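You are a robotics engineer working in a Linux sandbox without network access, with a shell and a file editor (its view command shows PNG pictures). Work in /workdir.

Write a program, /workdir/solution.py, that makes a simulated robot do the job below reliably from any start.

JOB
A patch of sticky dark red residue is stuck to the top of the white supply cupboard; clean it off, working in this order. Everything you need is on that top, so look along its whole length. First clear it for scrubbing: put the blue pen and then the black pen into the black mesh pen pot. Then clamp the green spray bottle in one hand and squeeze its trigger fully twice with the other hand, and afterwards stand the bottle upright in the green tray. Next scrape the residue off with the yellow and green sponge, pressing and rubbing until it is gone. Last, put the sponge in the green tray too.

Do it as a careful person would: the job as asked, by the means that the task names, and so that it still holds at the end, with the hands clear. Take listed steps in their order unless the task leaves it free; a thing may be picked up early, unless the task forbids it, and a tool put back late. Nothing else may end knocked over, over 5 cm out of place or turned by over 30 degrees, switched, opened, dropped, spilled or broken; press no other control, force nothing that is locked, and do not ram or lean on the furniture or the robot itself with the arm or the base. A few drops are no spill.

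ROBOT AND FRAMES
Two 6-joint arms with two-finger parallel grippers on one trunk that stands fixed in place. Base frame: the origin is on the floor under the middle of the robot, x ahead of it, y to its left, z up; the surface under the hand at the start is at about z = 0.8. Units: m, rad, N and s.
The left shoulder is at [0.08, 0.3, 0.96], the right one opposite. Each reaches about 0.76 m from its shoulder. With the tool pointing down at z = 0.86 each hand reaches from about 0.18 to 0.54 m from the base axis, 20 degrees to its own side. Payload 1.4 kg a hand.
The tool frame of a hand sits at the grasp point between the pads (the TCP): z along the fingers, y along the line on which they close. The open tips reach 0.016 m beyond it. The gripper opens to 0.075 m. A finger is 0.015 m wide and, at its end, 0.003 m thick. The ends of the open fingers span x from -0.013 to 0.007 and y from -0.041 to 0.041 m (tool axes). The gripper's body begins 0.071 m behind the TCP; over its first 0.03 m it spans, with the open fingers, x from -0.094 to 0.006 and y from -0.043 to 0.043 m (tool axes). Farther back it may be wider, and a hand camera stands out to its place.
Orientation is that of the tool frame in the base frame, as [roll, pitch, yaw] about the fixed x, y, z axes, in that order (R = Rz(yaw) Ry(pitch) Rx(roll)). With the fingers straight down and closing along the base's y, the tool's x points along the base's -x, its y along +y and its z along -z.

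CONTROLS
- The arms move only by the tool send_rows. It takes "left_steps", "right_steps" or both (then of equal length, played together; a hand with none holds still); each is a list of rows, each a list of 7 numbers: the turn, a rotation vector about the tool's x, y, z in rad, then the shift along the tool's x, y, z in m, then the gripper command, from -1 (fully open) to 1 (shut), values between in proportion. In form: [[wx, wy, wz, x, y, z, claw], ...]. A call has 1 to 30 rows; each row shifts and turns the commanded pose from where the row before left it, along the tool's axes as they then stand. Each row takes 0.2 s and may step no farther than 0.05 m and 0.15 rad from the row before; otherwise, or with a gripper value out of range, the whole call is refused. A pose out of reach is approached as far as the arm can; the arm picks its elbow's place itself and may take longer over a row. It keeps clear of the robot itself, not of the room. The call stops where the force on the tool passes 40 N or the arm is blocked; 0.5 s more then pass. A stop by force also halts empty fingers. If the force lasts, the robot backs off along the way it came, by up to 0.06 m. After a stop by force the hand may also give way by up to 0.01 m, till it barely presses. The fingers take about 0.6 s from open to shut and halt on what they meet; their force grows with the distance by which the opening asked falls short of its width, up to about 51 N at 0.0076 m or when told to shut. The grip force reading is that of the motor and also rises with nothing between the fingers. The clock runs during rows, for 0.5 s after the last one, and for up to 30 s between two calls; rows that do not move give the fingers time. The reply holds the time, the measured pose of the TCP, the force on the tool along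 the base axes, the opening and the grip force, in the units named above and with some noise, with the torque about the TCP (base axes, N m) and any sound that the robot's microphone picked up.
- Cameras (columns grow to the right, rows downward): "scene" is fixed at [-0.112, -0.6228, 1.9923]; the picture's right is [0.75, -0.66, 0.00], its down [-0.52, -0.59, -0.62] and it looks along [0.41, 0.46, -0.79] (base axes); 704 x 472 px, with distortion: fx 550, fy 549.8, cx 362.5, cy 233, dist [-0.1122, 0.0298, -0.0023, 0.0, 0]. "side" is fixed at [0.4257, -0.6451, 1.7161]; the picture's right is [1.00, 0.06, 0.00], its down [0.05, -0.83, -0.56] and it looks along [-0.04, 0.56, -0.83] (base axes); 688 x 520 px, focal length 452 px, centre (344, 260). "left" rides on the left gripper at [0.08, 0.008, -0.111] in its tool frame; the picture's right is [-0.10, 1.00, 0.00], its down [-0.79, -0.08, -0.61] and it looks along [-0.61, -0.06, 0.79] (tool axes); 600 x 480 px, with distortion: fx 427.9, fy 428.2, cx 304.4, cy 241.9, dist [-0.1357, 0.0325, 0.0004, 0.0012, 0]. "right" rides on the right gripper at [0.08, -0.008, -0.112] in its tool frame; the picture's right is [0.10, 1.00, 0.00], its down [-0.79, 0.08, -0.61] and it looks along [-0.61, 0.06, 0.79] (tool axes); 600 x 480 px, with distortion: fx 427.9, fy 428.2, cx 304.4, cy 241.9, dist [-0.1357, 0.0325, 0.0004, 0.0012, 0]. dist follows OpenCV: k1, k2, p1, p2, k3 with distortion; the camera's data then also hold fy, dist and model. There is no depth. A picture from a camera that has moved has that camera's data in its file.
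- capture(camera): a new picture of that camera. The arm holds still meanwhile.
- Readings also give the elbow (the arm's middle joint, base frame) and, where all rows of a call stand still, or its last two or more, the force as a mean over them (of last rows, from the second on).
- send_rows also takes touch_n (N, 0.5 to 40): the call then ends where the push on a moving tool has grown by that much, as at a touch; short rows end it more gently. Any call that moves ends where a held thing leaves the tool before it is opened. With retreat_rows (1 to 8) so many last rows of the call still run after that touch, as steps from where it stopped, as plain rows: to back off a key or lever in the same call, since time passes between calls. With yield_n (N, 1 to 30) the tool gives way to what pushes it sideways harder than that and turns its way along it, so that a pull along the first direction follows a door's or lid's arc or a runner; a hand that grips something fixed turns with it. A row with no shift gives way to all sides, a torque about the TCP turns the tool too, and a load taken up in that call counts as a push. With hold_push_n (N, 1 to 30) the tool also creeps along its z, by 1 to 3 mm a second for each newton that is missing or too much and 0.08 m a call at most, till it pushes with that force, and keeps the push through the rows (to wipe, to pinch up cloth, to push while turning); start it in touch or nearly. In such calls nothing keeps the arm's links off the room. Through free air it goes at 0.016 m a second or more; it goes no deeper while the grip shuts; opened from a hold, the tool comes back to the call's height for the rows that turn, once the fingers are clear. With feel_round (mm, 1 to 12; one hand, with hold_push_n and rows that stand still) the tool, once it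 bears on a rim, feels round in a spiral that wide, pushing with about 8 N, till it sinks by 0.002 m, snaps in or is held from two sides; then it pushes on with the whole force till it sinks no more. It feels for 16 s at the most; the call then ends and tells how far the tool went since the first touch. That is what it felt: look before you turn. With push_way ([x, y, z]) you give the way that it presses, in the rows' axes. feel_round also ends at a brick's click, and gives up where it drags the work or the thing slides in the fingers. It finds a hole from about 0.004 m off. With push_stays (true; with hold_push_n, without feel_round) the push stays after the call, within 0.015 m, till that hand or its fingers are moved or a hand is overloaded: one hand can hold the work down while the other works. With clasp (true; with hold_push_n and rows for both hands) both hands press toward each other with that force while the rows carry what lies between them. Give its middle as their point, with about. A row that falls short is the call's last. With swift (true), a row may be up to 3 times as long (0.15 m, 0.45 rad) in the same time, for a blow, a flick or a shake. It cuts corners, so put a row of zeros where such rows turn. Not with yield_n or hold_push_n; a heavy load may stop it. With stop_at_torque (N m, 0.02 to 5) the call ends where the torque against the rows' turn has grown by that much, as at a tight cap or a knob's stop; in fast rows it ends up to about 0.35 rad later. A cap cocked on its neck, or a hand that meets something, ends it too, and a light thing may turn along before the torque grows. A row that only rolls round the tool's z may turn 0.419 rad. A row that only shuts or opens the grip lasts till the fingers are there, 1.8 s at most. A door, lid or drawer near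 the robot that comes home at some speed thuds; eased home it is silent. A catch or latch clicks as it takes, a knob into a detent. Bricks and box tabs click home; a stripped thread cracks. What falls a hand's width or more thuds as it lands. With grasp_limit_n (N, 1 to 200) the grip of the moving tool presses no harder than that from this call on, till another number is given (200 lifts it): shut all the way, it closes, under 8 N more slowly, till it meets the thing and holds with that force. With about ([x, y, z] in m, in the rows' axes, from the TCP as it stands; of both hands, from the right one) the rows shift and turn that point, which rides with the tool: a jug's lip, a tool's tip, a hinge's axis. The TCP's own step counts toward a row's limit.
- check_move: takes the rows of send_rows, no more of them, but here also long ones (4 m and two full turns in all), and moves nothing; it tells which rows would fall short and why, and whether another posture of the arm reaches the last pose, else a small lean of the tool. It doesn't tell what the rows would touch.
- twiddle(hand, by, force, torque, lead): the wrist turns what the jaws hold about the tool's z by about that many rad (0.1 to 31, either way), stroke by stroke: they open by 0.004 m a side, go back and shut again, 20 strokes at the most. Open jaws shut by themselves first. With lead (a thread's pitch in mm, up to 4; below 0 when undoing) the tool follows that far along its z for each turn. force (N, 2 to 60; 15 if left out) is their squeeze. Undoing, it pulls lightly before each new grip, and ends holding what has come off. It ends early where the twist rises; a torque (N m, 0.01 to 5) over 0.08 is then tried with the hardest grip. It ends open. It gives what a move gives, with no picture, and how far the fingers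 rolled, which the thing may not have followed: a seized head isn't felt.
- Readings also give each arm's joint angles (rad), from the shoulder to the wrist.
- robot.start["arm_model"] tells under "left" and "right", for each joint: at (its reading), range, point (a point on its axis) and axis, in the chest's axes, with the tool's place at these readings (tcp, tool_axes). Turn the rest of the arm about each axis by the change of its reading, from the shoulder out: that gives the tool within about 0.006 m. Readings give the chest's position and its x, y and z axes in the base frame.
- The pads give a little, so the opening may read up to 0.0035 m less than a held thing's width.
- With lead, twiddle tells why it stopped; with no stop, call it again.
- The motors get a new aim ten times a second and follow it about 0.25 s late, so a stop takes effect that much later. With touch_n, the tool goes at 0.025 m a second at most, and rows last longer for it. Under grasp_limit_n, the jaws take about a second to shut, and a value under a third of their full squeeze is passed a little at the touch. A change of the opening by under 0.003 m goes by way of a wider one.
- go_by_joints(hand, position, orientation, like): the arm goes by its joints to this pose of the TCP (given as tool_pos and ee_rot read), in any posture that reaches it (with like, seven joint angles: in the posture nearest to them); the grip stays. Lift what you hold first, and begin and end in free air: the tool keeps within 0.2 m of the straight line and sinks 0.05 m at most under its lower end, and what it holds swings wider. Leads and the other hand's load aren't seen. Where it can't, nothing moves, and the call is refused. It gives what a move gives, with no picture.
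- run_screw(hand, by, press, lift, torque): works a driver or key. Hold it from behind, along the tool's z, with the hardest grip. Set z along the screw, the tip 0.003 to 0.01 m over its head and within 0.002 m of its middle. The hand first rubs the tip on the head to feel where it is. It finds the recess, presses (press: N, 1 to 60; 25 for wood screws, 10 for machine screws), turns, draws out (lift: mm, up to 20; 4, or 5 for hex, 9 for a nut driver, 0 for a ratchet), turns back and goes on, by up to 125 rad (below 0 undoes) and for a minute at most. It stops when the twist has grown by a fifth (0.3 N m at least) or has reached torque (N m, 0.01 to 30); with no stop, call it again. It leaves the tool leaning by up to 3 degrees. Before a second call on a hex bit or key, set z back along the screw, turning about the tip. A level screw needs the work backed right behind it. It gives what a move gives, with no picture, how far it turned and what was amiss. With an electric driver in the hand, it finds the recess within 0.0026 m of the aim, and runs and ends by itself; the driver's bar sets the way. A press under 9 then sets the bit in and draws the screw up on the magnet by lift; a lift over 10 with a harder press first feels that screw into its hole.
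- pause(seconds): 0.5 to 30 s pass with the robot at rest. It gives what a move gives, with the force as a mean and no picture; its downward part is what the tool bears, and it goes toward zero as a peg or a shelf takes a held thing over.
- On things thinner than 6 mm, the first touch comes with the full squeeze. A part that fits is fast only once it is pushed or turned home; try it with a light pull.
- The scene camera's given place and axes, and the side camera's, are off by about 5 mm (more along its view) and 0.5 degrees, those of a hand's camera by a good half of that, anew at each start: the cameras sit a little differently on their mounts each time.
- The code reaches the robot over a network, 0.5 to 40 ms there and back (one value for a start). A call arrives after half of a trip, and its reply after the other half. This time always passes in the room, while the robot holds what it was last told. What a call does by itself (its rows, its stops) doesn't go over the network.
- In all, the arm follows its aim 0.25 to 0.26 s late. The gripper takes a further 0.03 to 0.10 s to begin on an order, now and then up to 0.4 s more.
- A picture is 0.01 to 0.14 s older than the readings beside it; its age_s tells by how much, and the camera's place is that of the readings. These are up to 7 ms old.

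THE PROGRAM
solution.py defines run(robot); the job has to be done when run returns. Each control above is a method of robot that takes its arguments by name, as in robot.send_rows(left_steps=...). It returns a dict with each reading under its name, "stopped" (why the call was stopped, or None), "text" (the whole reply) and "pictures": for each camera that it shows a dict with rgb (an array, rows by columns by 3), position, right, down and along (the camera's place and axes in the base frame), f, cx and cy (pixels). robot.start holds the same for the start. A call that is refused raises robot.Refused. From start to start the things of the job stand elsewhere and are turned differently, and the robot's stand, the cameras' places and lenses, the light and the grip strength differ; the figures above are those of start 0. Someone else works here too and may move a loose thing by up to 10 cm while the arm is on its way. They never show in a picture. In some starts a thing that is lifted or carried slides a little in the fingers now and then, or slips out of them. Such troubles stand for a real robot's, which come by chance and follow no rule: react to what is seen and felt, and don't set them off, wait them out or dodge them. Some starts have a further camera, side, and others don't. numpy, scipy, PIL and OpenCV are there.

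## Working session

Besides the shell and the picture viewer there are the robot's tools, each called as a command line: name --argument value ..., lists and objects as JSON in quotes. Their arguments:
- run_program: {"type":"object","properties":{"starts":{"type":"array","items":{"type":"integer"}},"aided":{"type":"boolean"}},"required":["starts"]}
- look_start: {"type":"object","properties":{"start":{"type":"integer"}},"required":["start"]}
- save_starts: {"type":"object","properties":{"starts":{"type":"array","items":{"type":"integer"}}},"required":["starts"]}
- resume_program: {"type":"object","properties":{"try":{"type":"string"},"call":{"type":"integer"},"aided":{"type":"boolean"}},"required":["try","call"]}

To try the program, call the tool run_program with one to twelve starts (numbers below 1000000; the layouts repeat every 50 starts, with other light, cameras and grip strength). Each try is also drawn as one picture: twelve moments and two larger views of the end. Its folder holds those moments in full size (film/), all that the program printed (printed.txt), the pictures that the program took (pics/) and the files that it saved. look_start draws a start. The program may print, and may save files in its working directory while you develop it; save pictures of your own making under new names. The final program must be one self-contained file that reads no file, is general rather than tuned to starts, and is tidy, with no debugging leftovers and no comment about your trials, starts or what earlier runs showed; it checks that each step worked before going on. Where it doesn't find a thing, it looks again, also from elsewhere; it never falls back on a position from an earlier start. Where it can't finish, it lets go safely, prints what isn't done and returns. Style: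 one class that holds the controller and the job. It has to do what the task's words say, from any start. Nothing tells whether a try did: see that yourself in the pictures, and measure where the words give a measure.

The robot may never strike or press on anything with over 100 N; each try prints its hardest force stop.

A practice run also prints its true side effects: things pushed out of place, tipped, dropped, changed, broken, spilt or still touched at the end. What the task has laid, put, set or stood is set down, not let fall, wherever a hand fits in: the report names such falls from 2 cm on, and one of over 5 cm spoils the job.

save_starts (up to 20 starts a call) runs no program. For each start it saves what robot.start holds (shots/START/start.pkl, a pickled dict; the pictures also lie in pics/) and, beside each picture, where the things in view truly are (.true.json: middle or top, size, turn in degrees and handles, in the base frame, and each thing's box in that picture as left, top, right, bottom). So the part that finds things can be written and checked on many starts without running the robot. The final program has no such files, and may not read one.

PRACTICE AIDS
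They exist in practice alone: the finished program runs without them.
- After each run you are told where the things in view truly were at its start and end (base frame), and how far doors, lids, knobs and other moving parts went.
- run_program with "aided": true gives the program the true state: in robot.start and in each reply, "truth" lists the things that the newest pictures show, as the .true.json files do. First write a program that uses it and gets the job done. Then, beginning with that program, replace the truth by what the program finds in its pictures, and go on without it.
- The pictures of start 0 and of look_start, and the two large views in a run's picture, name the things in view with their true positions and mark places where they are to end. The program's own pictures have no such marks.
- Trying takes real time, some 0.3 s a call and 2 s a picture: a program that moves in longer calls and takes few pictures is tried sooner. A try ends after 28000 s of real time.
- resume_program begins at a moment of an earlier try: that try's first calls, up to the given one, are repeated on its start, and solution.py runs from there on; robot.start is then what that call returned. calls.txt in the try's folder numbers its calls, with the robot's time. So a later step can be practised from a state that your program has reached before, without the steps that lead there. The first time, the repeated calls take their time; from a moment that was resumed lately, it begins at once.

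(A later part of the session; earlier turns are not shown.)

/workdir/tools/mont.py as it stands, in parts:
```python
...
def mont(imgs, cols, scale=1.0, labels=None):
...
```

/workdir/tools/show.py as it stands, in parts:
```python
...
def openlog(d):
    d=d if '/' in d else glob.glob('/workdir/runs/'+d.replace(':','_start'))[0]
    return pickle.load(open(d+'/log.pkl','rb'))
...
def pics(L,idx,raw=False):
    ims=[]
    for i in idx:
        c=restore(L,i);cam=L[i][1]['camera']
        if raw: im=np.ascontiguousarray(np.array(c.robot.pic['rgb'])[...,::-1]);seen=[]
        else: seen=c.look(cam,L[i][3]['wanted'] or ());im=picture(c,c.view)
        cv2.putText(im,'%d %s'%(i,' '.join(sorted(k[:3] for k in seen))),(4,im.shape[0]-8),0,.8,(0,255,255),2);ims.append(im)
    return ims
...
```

run_program --starts '[2,3,4,5,6,7,8,9]' --aided true

```text
start 2: the program ran to its end; ended at 438 s after 235 calls; force stops 0; side effects: none; picture: runs/018_start2/film.png
truly, at the start (base frame, m): pen middle [0.426, 0.318, 0.805], turned -73.0 degrees; pen pot middle [0.665, 0.341, 0.849], turned -31.0 degrees; pen middle [0.51, 0.224, 0.805], turned -109.0 degrees; small spray bottle middle [0.498, 0.0, 0.912], turned -180.0 degrees; small spray bottle trigger middle [0.529, 0.0, 0.98], turned to -0.0 degrees (shut 0.0, open 20.0); returns tray top [0.678, 0.078, 0.803], turned 2.0 degrees; sponge middle [0.527, -0.317, 0.816]; returns tray middle [0.678, 0.078, 0.825], turned -178.0 degrees; whiteboard wiper middle [0.67, -0.3, 0.814], turned -180.0 degrees; left supply cupboard door middle [0.375, 0.199, 0.541], turned to 0.0 degrees (shut 0.0, open 108.0); right supply cupboard door middle [0.375, -0.199, 0.541], turned to 0.0 degrees (shut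 0.0, open 108.0); packed tray middle [0.526, 0.6, 0.755], turned -90.0 degrees
truly, at the end (base frame, m): pen middle [0.672, 0.342, 0.862], turned -147.0 degrees; pen pot middle [0.665, 0.341, 0.849], turned -31.0 degrees; pen middle [0.667, 0.354, 0.864], turned 27.0 degrees; small spray bottle middle [0.675, 0.141, 0.915], turned 166.0 degrees; small spray bottle trigger middle [0.705, 0.133, 0.983], turned to -0.0 degrees (shut 0.0, open 20.0); returns tray top [0.678, 0.078, 0.803], turned 2.0 degrees; sponge middle [0.675, 0.036, 0.819]; returns tray middle [0.678, 0.078, 0.825], turned -178.0 degrees
truly, parts that move: small spray bottle trigger turns from 0 (shut) to 20 (open) degrees: -0 at the start, -0 to 20 on the way, -0 at the end; left supply cupboard door turns from 0 (shut) to 108 (open) degrees: 0 at the start, 0 to 0 on the way, 0 at the end; right supply cupboard door turns from 0 (shut) to 108 (open) degrees: 0 at the start, 0 to 0 on the way, 0 at the end
all done
cpu 76

start 3: the program ran to its end; ended at 511 s after 260 calls; force stops 0; side effects: none; picture: runs/018_start3/film.png
truly, at the start (base frame, m): pen middle [0.436, 0.287, 0.805], turned 137.0 degrees; pen pot middle [0.59, 0.225, 0.849], turned -102.0 degrees; pen middle [0.403, 0.172, 0.805], turned 14.0 degrees; small spray bottle middle [0.406, 0.04, 0.912], turned -177.0 degrees; small spray bottle trigger middle [0.437, 0.041, 0.98], turned to -0.0 degrees (shut 0.0, open 20.0); returns tray top [0.62, -0.01, 0.803], turned 0.0 degrees; sponge middle [0.498, -0.26, 0.816]; returns tray middle [0.62, -0.01, 0.825], turned 180.0 degrees; whiteboard wiper middle [0.62, -0.35, 0.814], turned -180.0 degrees; packed tray middle [0.476, 0.55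, 0.755], turned -90.0 degrees; right supply cupboard door middle [0.325, -0.249, 0.541], turned to 0.0 degrees (shut 0.0, open 108.0); left supply cupboard door middle [0.325, 0.149, 0.541], turned to 0.0 degrees (shut 0.0, open 108.0)
truly, at the end (base frame, m): pen middle [0.595, 0.23, 0.863], turned -173.0 degrees; pen pot middle [0.59, 0.225, 0.849], turned -102.0 degrees; pen middle [0.609, 0.217, 0.87], turned 22.0 degrees; small spray bottle middle [0.619, 0.046, 0.915], turned 155.0 degrees; small spray bottle trigger middle [0.647, 0.033, 0.983], turned to -0.0 degrees (shut 0.0, open 20.0); returns tray top [0.62, -0.01, 0.803], turned 0.0 degrees; sponge middle [0.618, -0.05, 0.819]; returns tray middle [0.62, -0.01, 0.825], turned 180.0 degrees
truly, parts that move: small spray bottle trigger turns from 0 (shut) to 20 (open) degrees: -0 at the start, -0 to 20 on the way, -0 at the end; right supply cupboard door turns from 0 (shut) to 108 (open) degrees: 0 at the start, 0 to 0 on the way, 0 at the end; left supply cupboard door turns from 0 (shut) to 108 (open) degrees: 0 at the start, 0 to 0 on the way, 0 at the end
setback: the fingers missed the blue pen
all done
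cpu 111

start 4: the program ran to its end; ended at 384 s after 152 calls; force stops 0; side effects: none; picture: runs/018_start4/film.png
truly, at the start (base frame, m): pen middle [0.395, 0.209, 0.805], turned 8.0 degrees; pen pot middle [0.706, 0.139, 0.849], turned -90.0 degrees; pen middle [0.433, 0.075, 0.805], turned -60.0 degrees; small spray bottle middle [0.458, -0.075, 0.912], turned -98.0 degrees; returns tray top [0.612, -0.124, 0.803], turned -178.0 degrees; sponge middle [0.417, -0.406, 0.816]; returns tray middle [0.612, -0.124, 0.825], turned 2.0 degrees; whiteboard wiper middle [0.62, -0.4, 0.814], turned -180.0 degrees; packed tray middle [0.476, 0.5, 0.755], turned -90.0 degrees; right supply cupboard door middle [0.325, -0.299, 0.541], turned to 0.0 degrees (shut 0.0, open 108.0); left supply cupboard door middle [0.325, 0.099, 0.541], turned to 0.0 degrees (shut 0.0, open 108.0)
truly, at the end (base frame, m): pen middle [0.395, 0.209, 0.805], turned 8.0 degrees; pen pot middle [0.706, 0.139, 0.849], turned -90.0 degrees; pen middle [0.433, 0.075, 0.805], turned -60.0 degrees; small spray bottle middle [0.458, -0.075, 0.912], turned -98.0 degrees; returns tray top [0.612, -0.124, 0.803], turned -178.0 degrees; sponge middle [0.417, -0.406, 0.816]; returns tray middle [0.612, -0.124, 0.825], turned 2.0 degrees
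truly, parts that move: right supply cupboard door turns from 0 (shut) to 108 (open) degrees: 0 at the start, 0 to 0 on the way, 0 at the end; left supply cupboard door turns from 0 (shut) to 108 (open) degrees: 0 at the start, 0 to 0 on the way, 0 at the end; small spray bottle trigger turns from 0 (shut) to 20 (open) degrees: -0 at the start, -0 to -0 on the way, -0 at the end
setback: the pot is not to be found
setback: the pot is not to be found
setback: the pot is not to be found
setback: the pot is not to be found
setback: the pot is not to be found
setback: the pot is not to be found
not done: finding the things; the blue pen into the pot; the black pen into the pot; two squeezes of the trigger; the bottle into the tray; scrubbing off the residue; the sponge into the tray
cpu 87

start 5: the program ran to its end; ended at 378 s after 134 calls; force stops 0; side effects: none; picture: runs/018_start5/film.png
truly, at the start (base frame, m): pen middle [0.321, 0.24, 0.805], turned -108.0 degrees; pen pot middle [0.5, 0.21, 0.849], turned -26.0 degrees; pen middle [0.395, 0.042, 0.805], turned -138.0 degrees; small spray bottle middle [0.398, -0.05, 0.912], turned -180.0 degrees; small spray bottle trigger middle [0.429, -0.05, 0.98], turned to -0.0 degrees (shut 0.0, open 20.0); returns tray top [0.57, -0.01, 0.803], turned 0.0 degrees; sponge middle [0.365, -0.396, 0.816]; returns tray middle [0.57, -0.01, 0.825], turned 180.0 degrees; whiteboard wiper middle [0.57, -0.35, 0.814], turned -180.0 degrees; packed tray middle [0.426, 0.55, 0.755], turned -90.0 degrees; right supply cupboard door middle [0.275, -0.249, 0.541], turned to 0.0 degrees (shut 0.0, open 108.0); left supply cupboard door middle [0.275, 0.149, 0.541], turned to 0.0 degrees (shut 0.0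, open 108.0)
truly, at the end (base frame, m): pen middle [0.504, 0.216, 0.862], turned -157.0 degrees; pen pot middle [0.5, 0.21, 0.849], turned -26.0 degrees; pen middle [0.512, 0.201, 0.864], turned -145.0 degrees; small spray bottle middle [0.398, -0.05, 0.912], turned -180.0 degrees; returns tray top [0.57, -0.01, 0.803], turned 0.0 degrees; sponge middle [0.365, -0.396, 0.816]; returns tray middle [0.57, -0.01, 0.825], turned 180.0 degrees
truly, parts that move: small spray bottle trigger turns from 0 (shut) to 20 (open) degrees: -0 at the start, -0 to -0 on the way, -0 at the end; right supply cupboard door turns from 0 (shut) to 108 (open) degrees: 0 at the start, 0 to 0 on the way, 0 at the end; left supply cupboard door turns from 0 (shut) to 108 (open) degrees: 0 at the start, 0 to 0 on the way, 0 at the end
setback: the bottle has moved
setback: the bottle has moved
setback: the bottle has moved
setback: the bottle has moved
setback: the bottle has moved
setback: the bottle has moved
not done: two squeezes of the trigger; the bottle into the tray; scrubbing off the residue; the sponge into the tray
cpu 143

start 6: the program ran to its end; ended at 216 s after 110 calls; force stops 0; side effects: none; picture: runs/018_start6/film.png
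truly, at the start (base frame, m): pen middle [0.411, 0.221, 0.805], turned 124.0 degrees; pen pot middle [0.655, 0.303, 0.849], turned 162.0 degrees; pen middle [0.414, 0.079, 0.805], turned -160.0 degrees; small spray bottle middle [0.418, -0.03, 0.912], turned 64.0 degrees; small spray bottle trigger middle [0.405, -0.057, 0.98], turned to -0.0 degrees (shut 0.0, open 20.0); returns tray top [0.619, -0.033, 0.803], turned 4.0 degrees; sponge middle [0.422, -0.397, 0.816]; returns tray middle [0.619, -0.033, 0.825], turned -176.0 degrees; whiteboard wiper middle [0.62, -0.35, 0.814], turned -180.0 degrees; packed tray middle [0.476, 0.55, 0.755], turned -90.0 degrees; right supply cupboard door middle [0.325, -0.249, 0.541], turned to 0.0 degrees (shut 0.0, open 108.0); left supply cupboard door middle [0.325, 0.149, 0.541], turned to 0.0 degrees (shut 0.0, open 108.0)
truly, at the end (base frame, m): pen middle [0.659, 0.307, 0.862], turned -159.0 degrees; pen pot middle [0.655, 0.303, 0.849], turned 162.0 degrees; pen middle [0.414, 0.079, 0.805], turned -160.0 degrees; small spray bottle middle [0.418, -0.03, 0.912], turned 64.0 degrees; small spray bottle trigger middle [0.405, -0.057, 0.98], turned to -0.0 degrees (shut 0.0, open 20.0); returns tray top [0.619, -0.033, 0.803], turned 4.0 degrees; sponge middle [0.422, -0.397, 0.816]; returns tray middle [0.619, -0.033, 0.825], turned -176.0 degrees
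truly, parts that move: small spray bottle trigger turns from 0 (shut) to 20 (open) degrees: -0 at the start, -0 to -0 on the way, -0 at the end; right supply cupboard door turns from 0 (shut) to 108 (open) degrees: 0 at the start, 0 to 0 on the way, 0 at the end; left supply cupboard door turns from 0 (shut) to 108 (open) degrees: 0 at the start, 0 to 0 on the way, 0 at the end
setback: the black pen has moved
setback: the black pen has moved
setback: the black pen has moved
setback: the black pen has moved
setback: the black pen has moved
setback: the black pen has moved
not done: the black pen into the pot; two squeezes of the trigger; the bottle into the tray; scrubbing off the residue; the sponge into the tray
cpu 68

start 7: the program ran to its end; ended at 583 s after 301 calls; force stops 0; side effects: none; picture: runs/018_start7/film.png
truly, at the start (base frame, m): pen middle [0.488, 0.267, 0.805], turned 44.0 degrees; pen pot middle [0.662, 0.273, 0.849], turned -172.0 degrees; pen middle [0.422, 0.124, 0.805], turned -19.0 degrees; small spray bottle middle [0.396, -0.031, 0.912], turned 13.0 degrees; small spray bottle trigger middle [0.366, -0.038, 0.98], turned to -0.0 degrees (shut 0.0, open 20.0); returns tray top [0.62, -0.01, 0.803], turned 0.0 degrees; sponge middle [0.421, -0.338, 0.816]; returns tray middle [0.62, -0.01, 0.825], turned 180.0 degrees; whiteboard wiper middle [0.62, -0.35, 0.814], turned -180.0 degrees; packed tray middle [0.476, 0.55, 0.755], turned -90.0 degrees; right supply cupboard door middle [0.325, -0.249, 0.541], turned to 0.0 degrees (shut 0.0, open 108.0); left supply cupboard door middle [0.325, 0.149, 0.541], turned to 0.0 degrees (shut 0.0, open 108.0)
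truly, at the end (base frame, m): pen middle [0.667, 0.273, 0.863], turned -16.0 degrees; pen pot middle [0.662, 0.273, 0.849], turned -172.0 degrees; pen middle [0.665, 0.263, 0.864], turned -11.0 degrees; small spray bottle middle [0.603, 0.052, 0.915], turned 154.0 degrees; small spray bottle trigger middle [0.631, 0.038, 0.983], turned to -0.0 degrees (shut 0.0, open 20.0); returns tray top [0.62, -0.01, 0.803], turned 0.0 degrees; sponge middle [0.645, -0.063, 0.819]; returns tray middle [0.62, -0.01, 0.825], turned 180.0 degrees
truly, parts that move: small spray bottle trigger turns from 0 (shut) to 20 (open) degrees: -0 at the start, -0 to 20 on the way, -0 at the end; right supply cupboard door turns from 0 (shut) to 108 (open) degrees: 0 at the start, 0 to 0 on the way, 0 at the end; left supply cupboard door turns from 0 (shut) to 108 (open) degrees: 0 at the start, 0 to 0 on the way, 0 at the end
all done
cpu 103

start 8: the program ran to its end; ended at 617 s after 313 calls; force stops 0; side effects: none; picture: runs/018_start8/film.png
truly, at the start (base frame, m): pen middle [0.47, 0.303, 0.805], turned -140.0 degrees; pen pot middle [0.668, 0.262, 0.849], turned 2.0 degrees; pen middle [0.405, 0.076, 0.805], turned 174.0 degrees; small spray bottle middle [0.4, -0.028, 0.912], turned -169.0 degrees; small spray bottle trigger middle [0.43, -0.022, 0.98], turned to -0.0 degrees (shut 0.0, open 20.0); returns tray top [0.617, 0.047, 0.803], turned 0.0 degrees; sponge middle [0.495, -0.323, 0.816]; returns tray middle [0.617, 0.047, 0.825], turned -180.0 degrees; packed tray middle [0.476, 0.55, 0.755], turned -90.0 degrees; whiteboard wiper middle [0.62, -0.35, 0.814], turned -180.0 degrees; right supply cupboard door middle [0.325, -0.249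, 0.541], turned to 0.0 degrees (shut 0.0, open 108.0)
truly, at the end (base frame, m): pen middle [0.672, 0.268, 0.862], turned -170.0 degrees; pen pot middle [0.668, 0.262, 0.849], turned 2.0 degrees; pen middle [0.675, 0.255, 0.863], turned -168.0 degrees; small spray bottle middle [0.611, 0.111, 0.915], turned 155.0 degrees; small spray bottle trigger middle [0.638, 0.098, 0.983], turned to -0.0 degrees (shut 0.0, open 20.0); returns tray top [0.617, 0.047, 0.803], turned 0.0 degrees; sponge middle [0.614, 0.01, 0.819]; returns tray middle [0.617, 0.047, 0.825], turned -180.0 degrees
truly, parts that move: small spray bottle trigger turns from 0 (shut) to 20 (open) degrees: -0 at the start, -0 to 20 on the way, -0 at the end; right supply cupboard door turns from 0 (shut) to 108 (open) degrees: 0 at the start, 0 to 0 on the way, 0 at the end; left supply cupboard door turns from 0 (shut) to 108 (open) degrees: 0 at the start, 0 to 0 on the way, 0 at the end
all done
cpu 115

start 9: the program ran to its end; ended at 270 s after 130 calls; force stops 0; side effects: none; picture: runs/018_start9/film.png
truly, at the start (base frame, m): pen middle [0.467, 0.257, 0.805], turned -64.0 degrees; pen pot middle [0.625, 0.283, 0.849], turned 142.0 degrees; pen middle [0.398, 0.102, 0.805], turned -93.0 degrees; small spray bottle middle [0.493, 0.038, 0.912], turned 146.0 degrees; small spray bottle trigger middle [0.518, 0.021, 0.98], turned to -0.0 degrees (shut 0.0, open 20.0); returns tray top [0.67, -0.01, 0.803], turned 0.0 degrees; sponge middle [0.459, -0.398, 0.816]; returns tray middle [0.67, -0.01, 0.825], turned 180.0 degrees; whiteboard wiper middle [0.67, -0.35, 0.814], turned -180.0 degrees; packed tray middle [0.526, 0.55, 0.755], turned -90.0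 degrees; right supply cupboard door middle [0.375, -0.249, 0.541], turned to 0.0 degrees (shut 0.0, open 108.0); left supply cupboard door middle [0.375, 0.149, 0.541], turned to 0.0 degrees (shut 0.0, open 108.0)
truly, at the end (base frame, m): pen middle [0.647, 0.28, 0.871], turned 156.0 degrees; pen pot middle [0.625, 0.283, 0.849], turned 142.0 degrees; pen middle [0.398, 0.102, 0.805], turned -93.0 degrees; small spray bottle middle [0.493, 0.038, 0.912], turned 146.0 degrees; small spray bottle trigger middle [0.518, 0.021, 0.98], turned to -0.0 degrees (shut 0.0, open 20.0); returns tray top [0.67, -0.01, 0.803], turned 0.0 degrees; sponge middle [0.459, -0.398, 0.816]; returns tray middle [0.67, -0.01, 0.825], turned 180.0 degrees
truly, parts that move: small spray bottle trigger turns from 0 (shut) to 20 (open) degrees: -0 at the start, -0 to -0 on the way, -0 at the end; right supply cupboard door turns from 0 (shut) to 108 (open) degrees: 0 at the start, 0 to 0 on the way, 0 at the end; left supply cupboard door turns from 0 (shut) to 108 (open) degrees: 0 at the start, 0 to 0 on the way, 0 at the end
setback: the fingers missed the black pen
setback: the fingers missed the black pen
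setback: the fingers missed the black pen
setback: the fingers missed the black pen
setback: the fingers missed the black pen
setback: the fingers missed the black pen
not done: the black pen into the pot; two squeezes of the trigger; the bottle into the tray; scrubbing off the residue; the sponge into the tray
cpu 73
```

```bash
cd /workdir; export OMP_NUM_THREADS=1; cat > /tmp/t10.py <<'E'
import sys;sys.path.insert(0,'/workdir/tools')
from show import *
from collections import Counter
for d in sys.argv[1:]:
    L=openlog(d);cnt=Counter()
    for a,b in zip(L[1:],L[2:]): cnt['pic' if b[0]=='capture' else 'rub' if 'rub' in b[3]['fn'] else 'sponge' if 'sponge' in b[3]['snap']['holder'] else 'move']+=b[3]['wall']-a[3]['wall']
    print(d,time.strftime('%H:%M',time.gmtime(L[1][3]['wall'])),time.strftime('%H:%M',time.gmtime(L[-1][3]['wall'])),{k:round(v) for k,v in cnt.items()},sum(e[0]=='capture' for e in L))
E
python3 /tmp/t10.py 018:{2,3,4,5,6,7,8,9}; cut -c1-220 /tmp/k1.txt; python3 tools/show.py 018:4 pics 7:40 -s.45
```

```text
018:2 18:57 19:19 {'move': 511, 'pic': 148, 'sponge': 185, 'rub': 489} 55
018:3 18:58 19:21 {'move': 588, 'pic': 159, 'sponge': 212, 'rub': 439} 61
018:4 18:58 19:11 {'move': 620, 'pic': 149} 62
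018:5 18:58 19:12 {'move': 731, 'pic': 101} 39
018:6 18:57 19:06 {'move': 471, 'pic': 95} 35
018:7 18:57 19:24 {'move': 631, 'pic': 165, 'sponge': 256, 'rub': 578} 64
018:8 18:58 19:27 {'move': 541, 'pic': 160, 'sponge': 349, 'rub': 674} 60
018:9 18:57 19:08 {'move': 544, 'pic': 95} 39
10/0 b(0.31 -0.05 -87) all done; | spo 0.05 | pg1.0 pg3.2 bg0.6 bs0.0 ss0.4 | rows 1283 cpu 71 
11/0 b(0.35 -0.09 -26) no grip on the black pen; no grip on the black pen; no grip on the black pen; no grip on the black pen; no grip on the black pen; no grip on the black pen; not done: the black pen into the pot; two
12/0 b(0.44 -0.10 0) no grip on the blue pen; no grip on the blue pen; no grip on the blue pen; no grip on the blue pen; no grip on the blue pen; no grip on the blue pen; not done: the blue pen into the pot; the black pe
13/0 b(0.49 -0.03 -5) no free way for the left arm; all done; | spo 0.38 | pg1.5 pg5.9 bg0.5 bs0.0 ss2.3 | rows 1267 cpu 56 
14/0 b(0.34 -0.11 174) all done; | spo 0.08 | pg0.1 pg5.2 bginf tb1.9 bg0.4 bs0.0 ss1.0 | rows 1451 cpu 71 
15/0 b(0.41 -0.04 -167) all done; | spo 0.34 | pg0.5 pg3.7 bginf tb1.9 bg0.4 bs0.0 ss2.0 | rows 1380 cpu 61 
16/0 b(0.44 -0.10 0) all done; | spo 0.09 | pg3.3 pg2.5 bg0.4 bs0.1 ss1.5 | rows 1203 cpu 67 
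17/0 b(0.44 -0.10 0) no free way for the left arm; all done; | spo 0.15 | pg3.5 pg3.3 bg0.4 bs0.1 ss1.9 | rows 1298 cpu 79 
18/0 b(0.43 0.00 -176) all done; | spo 0.28 | pg1.6 pg3.4 bginf tb2.0 bg0.4 bs0.0 ss1.3 | rows 1403 cpu 75 
19/0 b(0.52 -0.01 -92) all done; | spo 0.30 | pg1.2 pg3.1 bg1.0 bs0.0 ss2.4 | rows 1242 cpu 64 
20/0 b(0.40 -0.04 -170) all done; | spo 0.05 | pg1.8 pg2.6 bginf tb2.1 bg0.4 bs0.0 ss1.3 | rows 1434 cpu 84 
21/0 b(0.47 0.05 -86) all done; | spo 0.17 | pg0.5 pg6.7 bg0.4 bs0.0 ss1.3 | rows 1248 cpu 69 
22/0 b(0.40 -0.02 -115) all done; | spo 0.09 | pg1.1 pg4.0 bginf tb2.1 bg0.4 bs0.0 ss0.8 | rows 1407 cpu 49 
23/0 b(0.39 -0.05 0) no grip on the blue pen; no grip on the blue pen; no grip on the blue pen; no grip on the blue pen; no grip on the blue pen; no grip on the blue pen; not done: the blue pen into the pot; the black pe
24/0 b(0.42 -0.04 174) all done; | spo 0.21 | pg2.9 pg2.4 bginf tb2.0 bg0.4 bs0.0 ss1.9 | rows 1402 cpu 40 
25/0 b(0.44 -0.05 0) no grip on the blue pen; no grip on the blue pen; all done; | spo 0.11 | pginf pginf pg4.0 pg3.7 bg0.4 bs0.0 ss1.3 | rows 1269 cpu 47 
26/0 b(0.37 -0.09 159) no grip on the black pen; no grip on the black pen; no grip on the black pen; no grip on the black pen; no grip on the black pen; no grip on the black pen; not done: the black pen into the pot; two
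27/0 b(0.44 0.03 -115) all done; | spo 0.28 | pg0.4 pg5.1 bginf tb2.0 bg0.4 bs0.0 ss2.0 | rows 1397 cpu 43 
28/0 b(0.39 -0.05 -179) all done; | spo 0.48 | pg0.8 pg2.6 bginf tb2.0 bg0.6 bs0.3 ss6.4 | rows 1441 cpu 53 
29/0 b(0.39 -0.10 0) all done; | spo 0.03 | pg0.1 pg2.4 bg0.4 bs0.0 ss1.3 | rows 1329 cpu 60 
```

View /workdir/view/a.png

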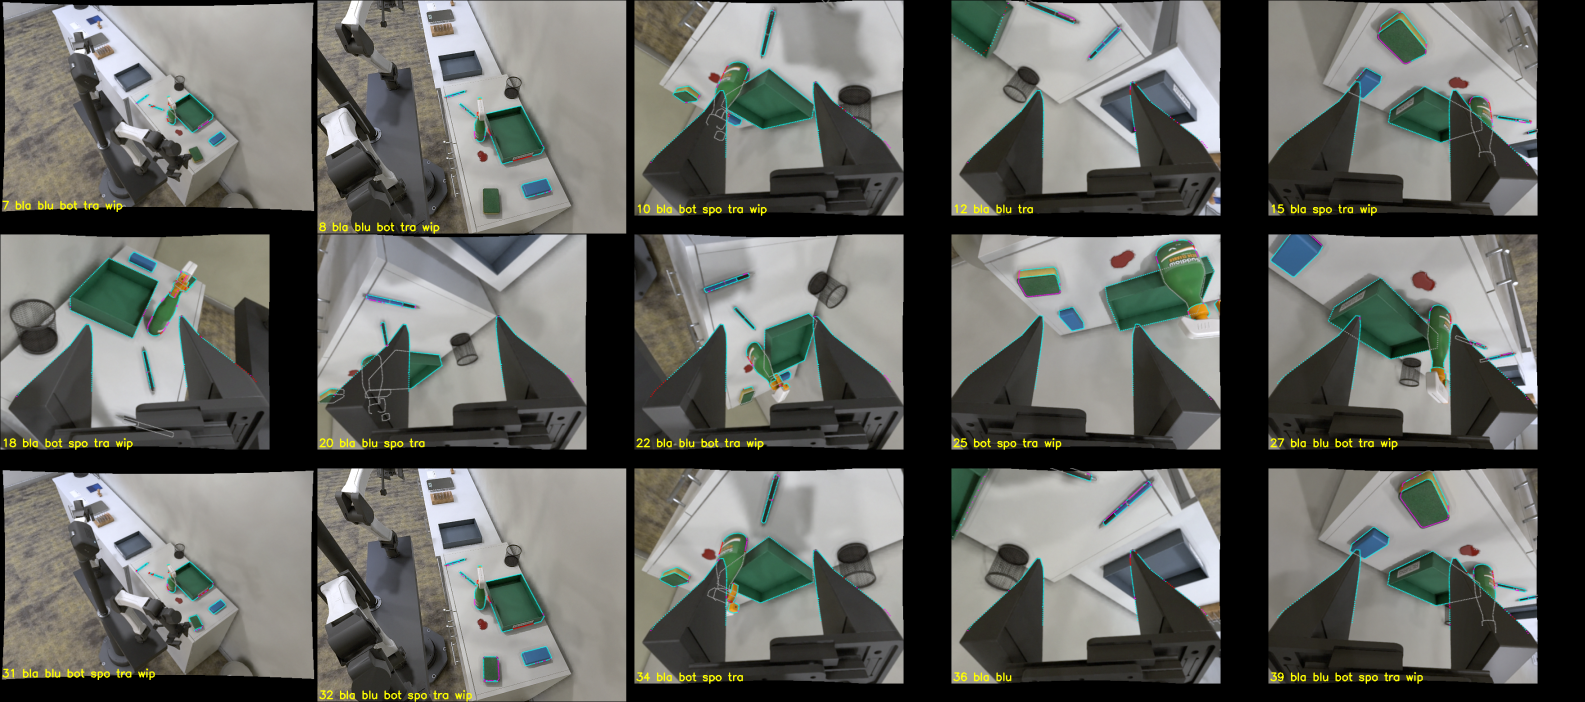

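```bash
cd /workdir; export OMP_NUM_THREADS=1; python3 tools/show.py 018:5 62 92 | cut -c1-150; python3 tools/show.py 018:5 pics 66:100 -s.5
```

```text
62 l 3 grip<stow_pen<attempt<work t129 [0.522 0.196 0.929] miss [ 0 -1  1] op 0.0247 gf 0 F [ 1 -1  2] 
63 l 6 glide<back_off<stow_pen<attempt<work t131 [0.478 0.173 0.978] miss [ 1 -2 -3] op 0.0247 gf 0 F [ 4 -1 -2] 
64 l 7 travel<inspect<check_pen<stow_pen<attempt t136 [0.524 0.22  1.028] miss [-1 -1 -6] op 0.0247 gf 0 F [-1 -1 -4] 
65 l 13 travel<inspect<check_pen<stow_pen<attempt t139 [0.428 0.235 1.013] miss [ 0  1 -2] op 0.0247 gf 0 F [1 0 0] 
66 PIC left inspect<check_pen<stow_pen<attempt<work :: pot 9 -2 1 
67 l 27 travel<inspect<tour<find<take_bottle t149 [0.371 0.222 1.062] miss [-1  0 -1] op 0.0247 gf 0 F [ 1  1 -1] 
68 PIC left inspect<tour<find<take_bottle<squeeze :: tra 11 -3 0 | bot 9 -2 -0 
69 l 25 travel<park<reach_for<lift_bottle<take_bottl t164 [0.162 0.555 1.17 ] miss [ 1 -1 -1] op 0.0247 gf 0 F [1 1 1] 
70 r 3 grip<reach_for<lift_bottle<take_bottle<squee t166 [ 0.155 -0.55   1.158] miss [-2  0 -2] op 0.0750 gf 0 F [1 0 0] 
71 r 16 travel<reach_for<lift_bottle<take_bottle<squ t173 [ 0.349 -0.098  1.193] miss [3 1 0] op 0.0750 gf 0 F [ 1 -1  0] 
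72 r 6 travel<reach_for<lift_bottle<take_bottle<squ t175 [ 0.34  -0.052  1.043] miss [4 2 2] op 0.0750 gf 0 F [0 0 4] 
73 PIC right check<reach_for<lift_bottle<take_bottle<sque ::  
74 l 3 grip<recover<attempt<work t177 [0.161 0.556 1.169] miss [ 1 -1 -1] op 0.0546 gf 0 F [1 1 1] 
75 r 3 grip<recover<attempt<work t178 [ 0.34  -0.052  1.041] miss [4 1 1] op 0.0750 gf 0 F [0 0 1] 
76 r 6 travel<park<inspect<tour<find t182 [ 0.377 -0.045  1.149] miss [2 2 0] op 0.0750 gf 0 F [-2  0 -4] 
77 r 17 travel<park<inspect<tour<find t186 [ 0.157 -0.551  1.159] miss [ 0 -1 -1] op 0.0750 gf 0 F [ 1  0 -3] 
78 l 19 travel<inspect<tour<find<take_bottle t192 [0.215 0.14  1.066] miss [0 0 0] op 0.0546 gf 0 F [1 1 1] 
79 PIC left inspect<tour<find<take_bottle<squeeze :: tra 11 -3 0 | bot 9 -2 -0 | spo 10 2 0 
80 l 19 travel<park<reach_for<lift_bottle<take_bottl t206 [0.16  0.556 1.171] miss [0 0 1] op 0.0546 gf 0 F [ 2 -2  0] 
81 r 3 grip<reach_for<lift_bottle<take_bottle<squee t207 [ 0.156 -0.551  1.16 ] miss [-1 -1  1] op 0.0750 gf 0 F [ 2  1 -2] 
82 r 14 travel<reach_for<lift_bottle<take_bottle<squ t214 [ 0.359 -0.164  1.221] miss [ 2  0 -1] op 0.0750 gf 0 F [1 2 3] 
83 r 7 travel<reach_for<lift_bottle<take_bottle<squ t216 [ 0.334 -0.053  1.043] miss [-2  0  3] op 0.0750 gf 0 F [0 0 2] 
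84 PIC right check<reach_for<lift_bottle<take_bottle<sque ::  
85 l 3 grip<recover<attempt<work t218 [0.16  0.557 1.172] miss [0 0 2] op 0.0745 gf 0 F [ 0 -1 -2] 
86 r 3 grip<recover<attempt<work t219 [ 0.334 -0.053  1.043] miss [-2  0  2] op 0.0750 gf 0 F [ 0 -1  2] 
87 r 6 travel<park<inspect<tour<find t225 [ 0.392 -0.106  1.171] miss [-1 -1 -6] op 0.0750 gf 0 F [ 1  1 -2] 
88 r 16 travel<park<inspect<tour<find t228 [ 0.158 -0.549  1.161] miss [1 1 2] op 0.0750 gf 0 F [ 1  2 -3] 
89 l 19 travel<inspect<tour<find<take_bottle t234 [ 0.167 -0.043  1.088] miss [0 0 1] op 0.0745 gf 0 F [ 0  2 -2] 
90 PIC left inspect<tour<find<take_bottle<squeeze :: tra 11 -3 0 | bot 10 -2 -0 | pot 10 -2 0 
91 l 19 travel<park<reach_for<lift_bottle<take_bottl t249 [0.161 0.552 1.168] miss [ 1 -4 -2] op 0.0745 gf 0 F [0 1 5] 
```

View /workdir/view/a.png

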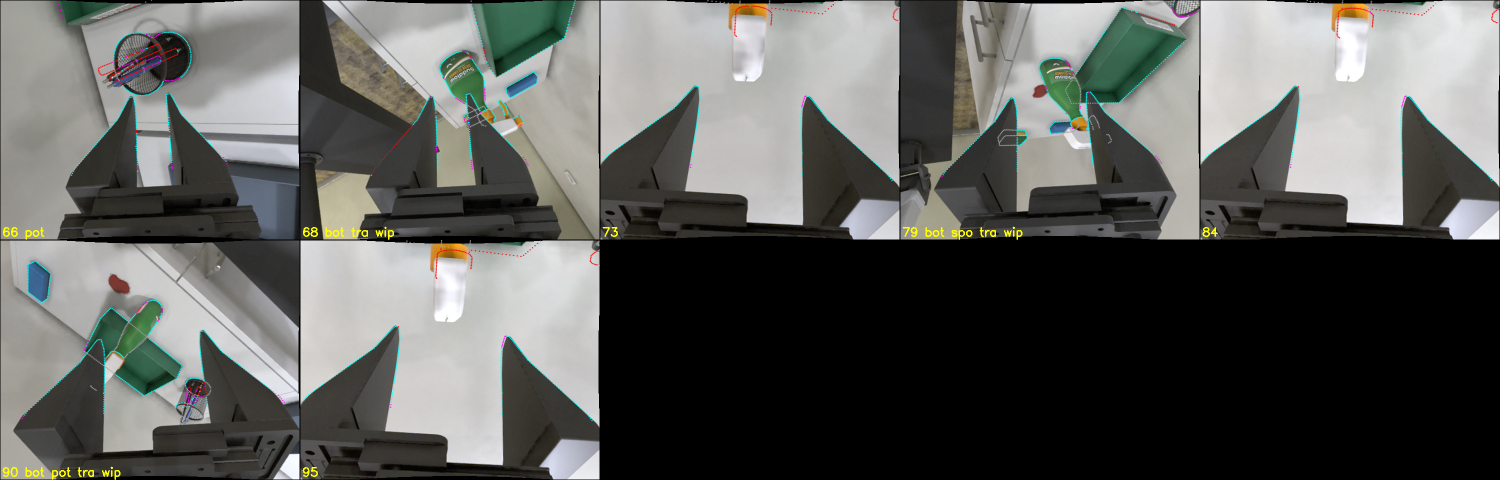

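```bash
cd /workdir; export OMP_NUM_THREADS=1; grep -h "bottle grips" runs/018_start5/notes.txt; grep -h "pen grip" runs/018_start6/notes.txt runs/018_start9/notes.txt runs/018_start3/notes.txt; python3 tools/show.py 018:6 34 56 | cut -c1-150;python3 tools/show.py 018:9 36 66 | cut -c1-150; cat > /tmp/t11.py <<'E'
import sys;sys.path.insert(0,'/workdir/tools')
from show import *
ims=[]
for a in sys.argv[1:]:
    d,r=a.split('=');L=openlog(d);idx=[j for x in r.split(',') for j in (range(int(x.split(':')[0]),min(len(L),int(x.split(':')[1])+1)) if ':' in x else [int(x)]) if L[j][0]=='capture']
    ims+=[cv2.resize(i,(600,480)) for i in pics(L,idx)]
n=4 if len(ims)<13 else 5
cv2.imwrite('view/a.png',mont(ims,min(n,len(ims)),2.7/n))
E
python3 /tmp/t11.py 018:6=36:50 018:9=38:52
```

```text
69: bottle grips [0.742 0.566 0.417 0.648 0.48  0.377]
80: bottle grips [0.749 0.535 0.374 0.64  0.484 0.355]
91: bottle grips [0.757 0.572 0.382 0.613 0.494 0.311]
102: bottle grips [0.744 0.661 0.407 0.613 0.469 0.388]
113: bottle grips [0.694 0.569 0.433 0.612 0.465 0.348]
124: bottle grips [0.756 0.53  0.415 0.66  0.473 0.332]
11: pen grip 0.3082 0.04612 -0.02195
37: pen grip 3.324 0.4472 0.00499
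47: pen grip 3.495 0.4451 0.01182
55: pen grip 3.446 0.4463 0.00662
68: pen grip 3.226 0.4497 0.00767
82: pen grip 3.361 0.4203 0.001244
96: pen grip 3.194 0.4357 0.003962
13: pen grip 0.3016 0.3135 0.006294
43: pen grip 1.95 0.2021 -0.004239
58: pen grip 1.846 0.1982 0.001511
72: pen grip 2.123 0.2089 -0.0001411
86: pen grip 2.111 0.2042 0.004336
100: pen grip 2.076 0.19 -0.003368
115: pen grip 2.035 0.1948 0.0008262
11: pen grip 2.965 -0.157 -0.2875
25: pen grip 2.604 -0.1508 0.001767
53: pen grip 3.762 -0.2162 -0.001057
34 PIC left inspect<check_pen<stow_pen<attempt<work :: pot 10 -3 0 
35 l 14 travel<inspect<tour<find<lift_pen t71 [0.238 0.065 1.058] miss [ 0  3 -1] op 0.0257 gf 0 F [ 0  1 -2] 
36 PIC left inspect<tour<find<lift_pen<stow_pen :: tra 9 -5 0 | bot 8 -3 0 | bla 16 -3 0 
37 l 3 grip<reach_for<lift_pen<stow_pen<attempt<wor t75 [0.238 0.062 1.062] miss [0 3 1] op 0.0404 gf 0 F [ 1  1 -1] 
38 l 7 travel<reach_for<lift_pen<stow_pen<attempt t77 [0.36  0.049 0.881] miss [ 3 -1  3] op 0.0404 gf 0 F [-2  1  0] 
39 PIC left check<reach_for<lift_pen<stow_pen<attempt :: bla 16 -3 0 
40 l 4 glide<reach_for<lift_pen<stow_pen<attempt t79 [0.371 0.056 0.849] miss [0 1 2] op 0.0404 gf 0 F [ 0 -2  4] 
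41 PIC left check<reach_for<lift_pen<stow_pen<attempt ::  
42 l 3 grip<recover<attempt<work t81 [0.371 0.057 0.848] miss [-1  2  1] op 0.0705 gf 0 F [-2  1  0] 
43 r 3 grip<recover<attempt<work t82 [ 0.156 -0.551  1.158] miss [-1 -1 -1] op 0.0751 gf 0 F [1 0 1] 
44 l 6 travel<inspect<tour<find<lift_pen t88 [0.357 0.1   0.931] miss [ 0  1 -1] op 0.0705 gf 0 F [-2  3 -2] 
45 l 5 travel<inspect<tour<find<lift_pen t89 [0.398 0.098 1.051] miss [ 0  1 -5] op 0.0705 gf 0 F [ 0  0 -4] 
46 PIC left inspect<tour<find<lift_pen<stow_pen :: tra 9 -5 0 | bla 15 -3 0 
47 l 3 grip<reach_for<lift_pen<stow_pen<attempt<wor t95 [0.397 0.097 1.053] miss [-1  2 -1] op 0.0400 gf 0 F [-2  1 -2] 
48 l 6 travel<reach_for<lift_pen<stow_pen<attempt t97 [0.365 0.05  0.919] miss [1 0 1] op 0.0400 gf 0 F [0 0 2] 
49 l 4 travel<reach_for<lift_pen<stow_pen<attempt t98 [0.354 0.049 0.879] miss [1 1 1] op 0.0400 gf 0 F [0 0 1] 
50 PIC left check<reach_for<lift_pen<stow_pen<attempt ::  
51 l 3 grip<recover<attempt<work t100 [0.354 0.049 0.877] miss [ 0  1 -1] op 0.0700 gf 0 F [1 0 1] 
52 r 3 grip<recover<attempt<work t102 [ 0.156 -0.551  1.158] miss [-1 -1 -2] op 0.0751 gf 0 F [0 0 1] 
53 l 25 travel<inspect<tour<find<lift_pen t109 [0.3   0.057 0.938] miss [ 0  1 -1] op 0.0700 gf 0 F [ 0  0 -2] 
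54 PIC left inspect<tour<find<lift_pen<stow_pen :: tra 9 -5 0 | bot 8 -3 0 | bla 15 -3 0 
55 l 3 grip<reach_for<lift_pen<stow_pen<attempt<wor t115 [0.3   0.055 0.939] miss [1 1 0] op 0.0395 gf 0 F [ 0 -1 -1] 
36 l 6 glide<back_off<stow_pen<attempt<work t68 [0.583 0.288 1.008] miss [1 0 5] op 0.0254 gf 0 F [5 0 0] 
37 l 6 travel<inspect<check_pen<stow_pen<attempt t72 [0.547 0.269 1.034] miss [-1  0  0] op 0.0254 gf 0 F [-8  1 -3] 
38 l 14 travel<inspect<check_pen<stow_pen<attempt t75 [0.528 0.233 1.044] miss [-1  1  4] op 0.0254 gf 0 F [-5  4 -3] 
39 PIC left inspect<check_pen<stow_pen<attempt<work :: pot -3 -4 0 | bla -2 6 0 
40 l 4 travel<inspect<tour<find<lift_pen t82 [0.483 0.183 1.073] miss [ 2  0 -3] op 0.0254 gf 0 F [ 4 -2  2] 
41 l 20 travel<inspect<tour<find<lift_pen t87 [0.253 0.018 0.974] miss [ 0  0 -1] op 0.0254 gf 0 F [ 1 -3  1] 
42 PIC left inspect<tour<find<lift_pen<stow_pen :: tra -1 -5 -0 | bot -3 -4 -0 | pot -3 -5 0 | bla -2 5 0 
43 l 3 grip<reach_for<lift_pen<stow_pen<attempt<wor t93 [0.25  0.018 0.97 ] miss [-1 -1 -1] op 0.0402 gf 0 F [ 2 -2  2] 
44 l 4 travel<reach_for<lift_pen<stow_pen<attempt t95 [0.282 0.024 0.956] miss [ 0 -1  3] op 0.0402 gf 0 F [-4  4 -2] 
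45 l 8 travel<reach_for<lift_pen<stow_pen<attempt t97 [0.4   0.166 0.886] miss [0 0 2] op 0.0402 gf 0 F [0 0 3] 
46 PIC left check<reach_for<lift_pen<stow_pen<attempt :: bla -2 4 0 
47 l 4 glide<reach_for<lift_pen<stow_pen<attempt t99 [0.399 0.159 0.853] miss [0 1 2] op 0.0402 gf 0 F [0 1 2] 
48 PIC left check<reach_for<lift_pen<stow_pen<attempt :: bla -2 4 0 
49 l 3 glide<reach_for<lift_pen<stow_pen<attempt t100 [0.4   0.158 0.848] miss [1 1 2] op 0.0402 gf 0 F [0 0 1] 
50 l 5 glide<reach_for<lift_pen<stow_pen<attempt t102 [0.399 0.151 0.819] miss [1 0 3] op 0.0402 gf 0 F [1 1 2] 
51 PIC left check<reach_for<lift_pen<stow_pen<attempt :: bla -2 4 0 
52 l 3 grip<clasp<lift_pen<stow_pen<attempt<work t108 [0.397 0.152 0.819] miss [-2  0  2] op 0.0277 gf 22 F [0 1 3] 
53 l 3 grip<recover<attempt<work t109 [0.383 0.152 0.82 ] miss [-15   1   4] op 0.0573 gf 0 F [-2  2  6] 
54 l 6 glide<back_off<recover<attempt<work t111 [0.399 0.165 0.892] miss [-1 -1 -3] op 0.0573 gf 0 F [-1 -1 -2] 
55 r 3 grip<recover<attempt<work t112 [ 0.155 -0.55   1.158] miss [-2  0 -2] op 0.0748 gf 0 F [0 0 1] 
56 l 17 travel<inspect<tour<find<lift_pen t118 [0.189 0.134 1.01 ] miss [ 0 -1  0] op 0.0573 gf 0 F [ 2 -2  3] 
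57 PIC left inspect<tour<find<lift_pen<stow_pen :: tra -2 -6 0 | bot -3 -5 0 | spo -4 -4 1 | pot -3 -5 1 | bla -2 4 -0 
58 l 3 grip<reach_for<lift_pen<stow_pen<attempt<wor t125 [0.185 0.133 1.011] miss [0 1 0] op 0.0407 gf 0 F [ 0 -1  2] 
59 l 17 travel<reach_for<lift_pen<stow_pen<attempt t129 [0.399 0.165 0.886] miss [0 0 2] op 0.0407 gf 0 F [-2  0  0] 
60 PIC left check<reach_for<lift_pen<stow_pen<attempt :: bla -1 4 -0 
61 l 4 glide<reach_for<lift_pen<stow_pen<attempt t131 [0.399 0.159 0.852] miss [0 0 1] op 0.0407 gf 0 F [0 0 1] 
62 PIC left check<reach_for<lift_pen<stow_pen<attempt :: bla -2 4 -0 
63 l 3 glide<reach_for<lift_pen<stow_pen<attempt t132 [0.399 0.158 0.847] miss [0 0 1] op 0.0407 gf 0 F [2 1 0] 
64 l 5 glide<reach_for<lift_pen<stow_pen<attempt t134 [0.4   0.153 0.818] miss [1 1 2] op 0.0407 gf 0 F [0 1 4] 
65 PIC left check<reach_for<lift_pen<stow_pen<attempt :: bla -2 4 -0 
```

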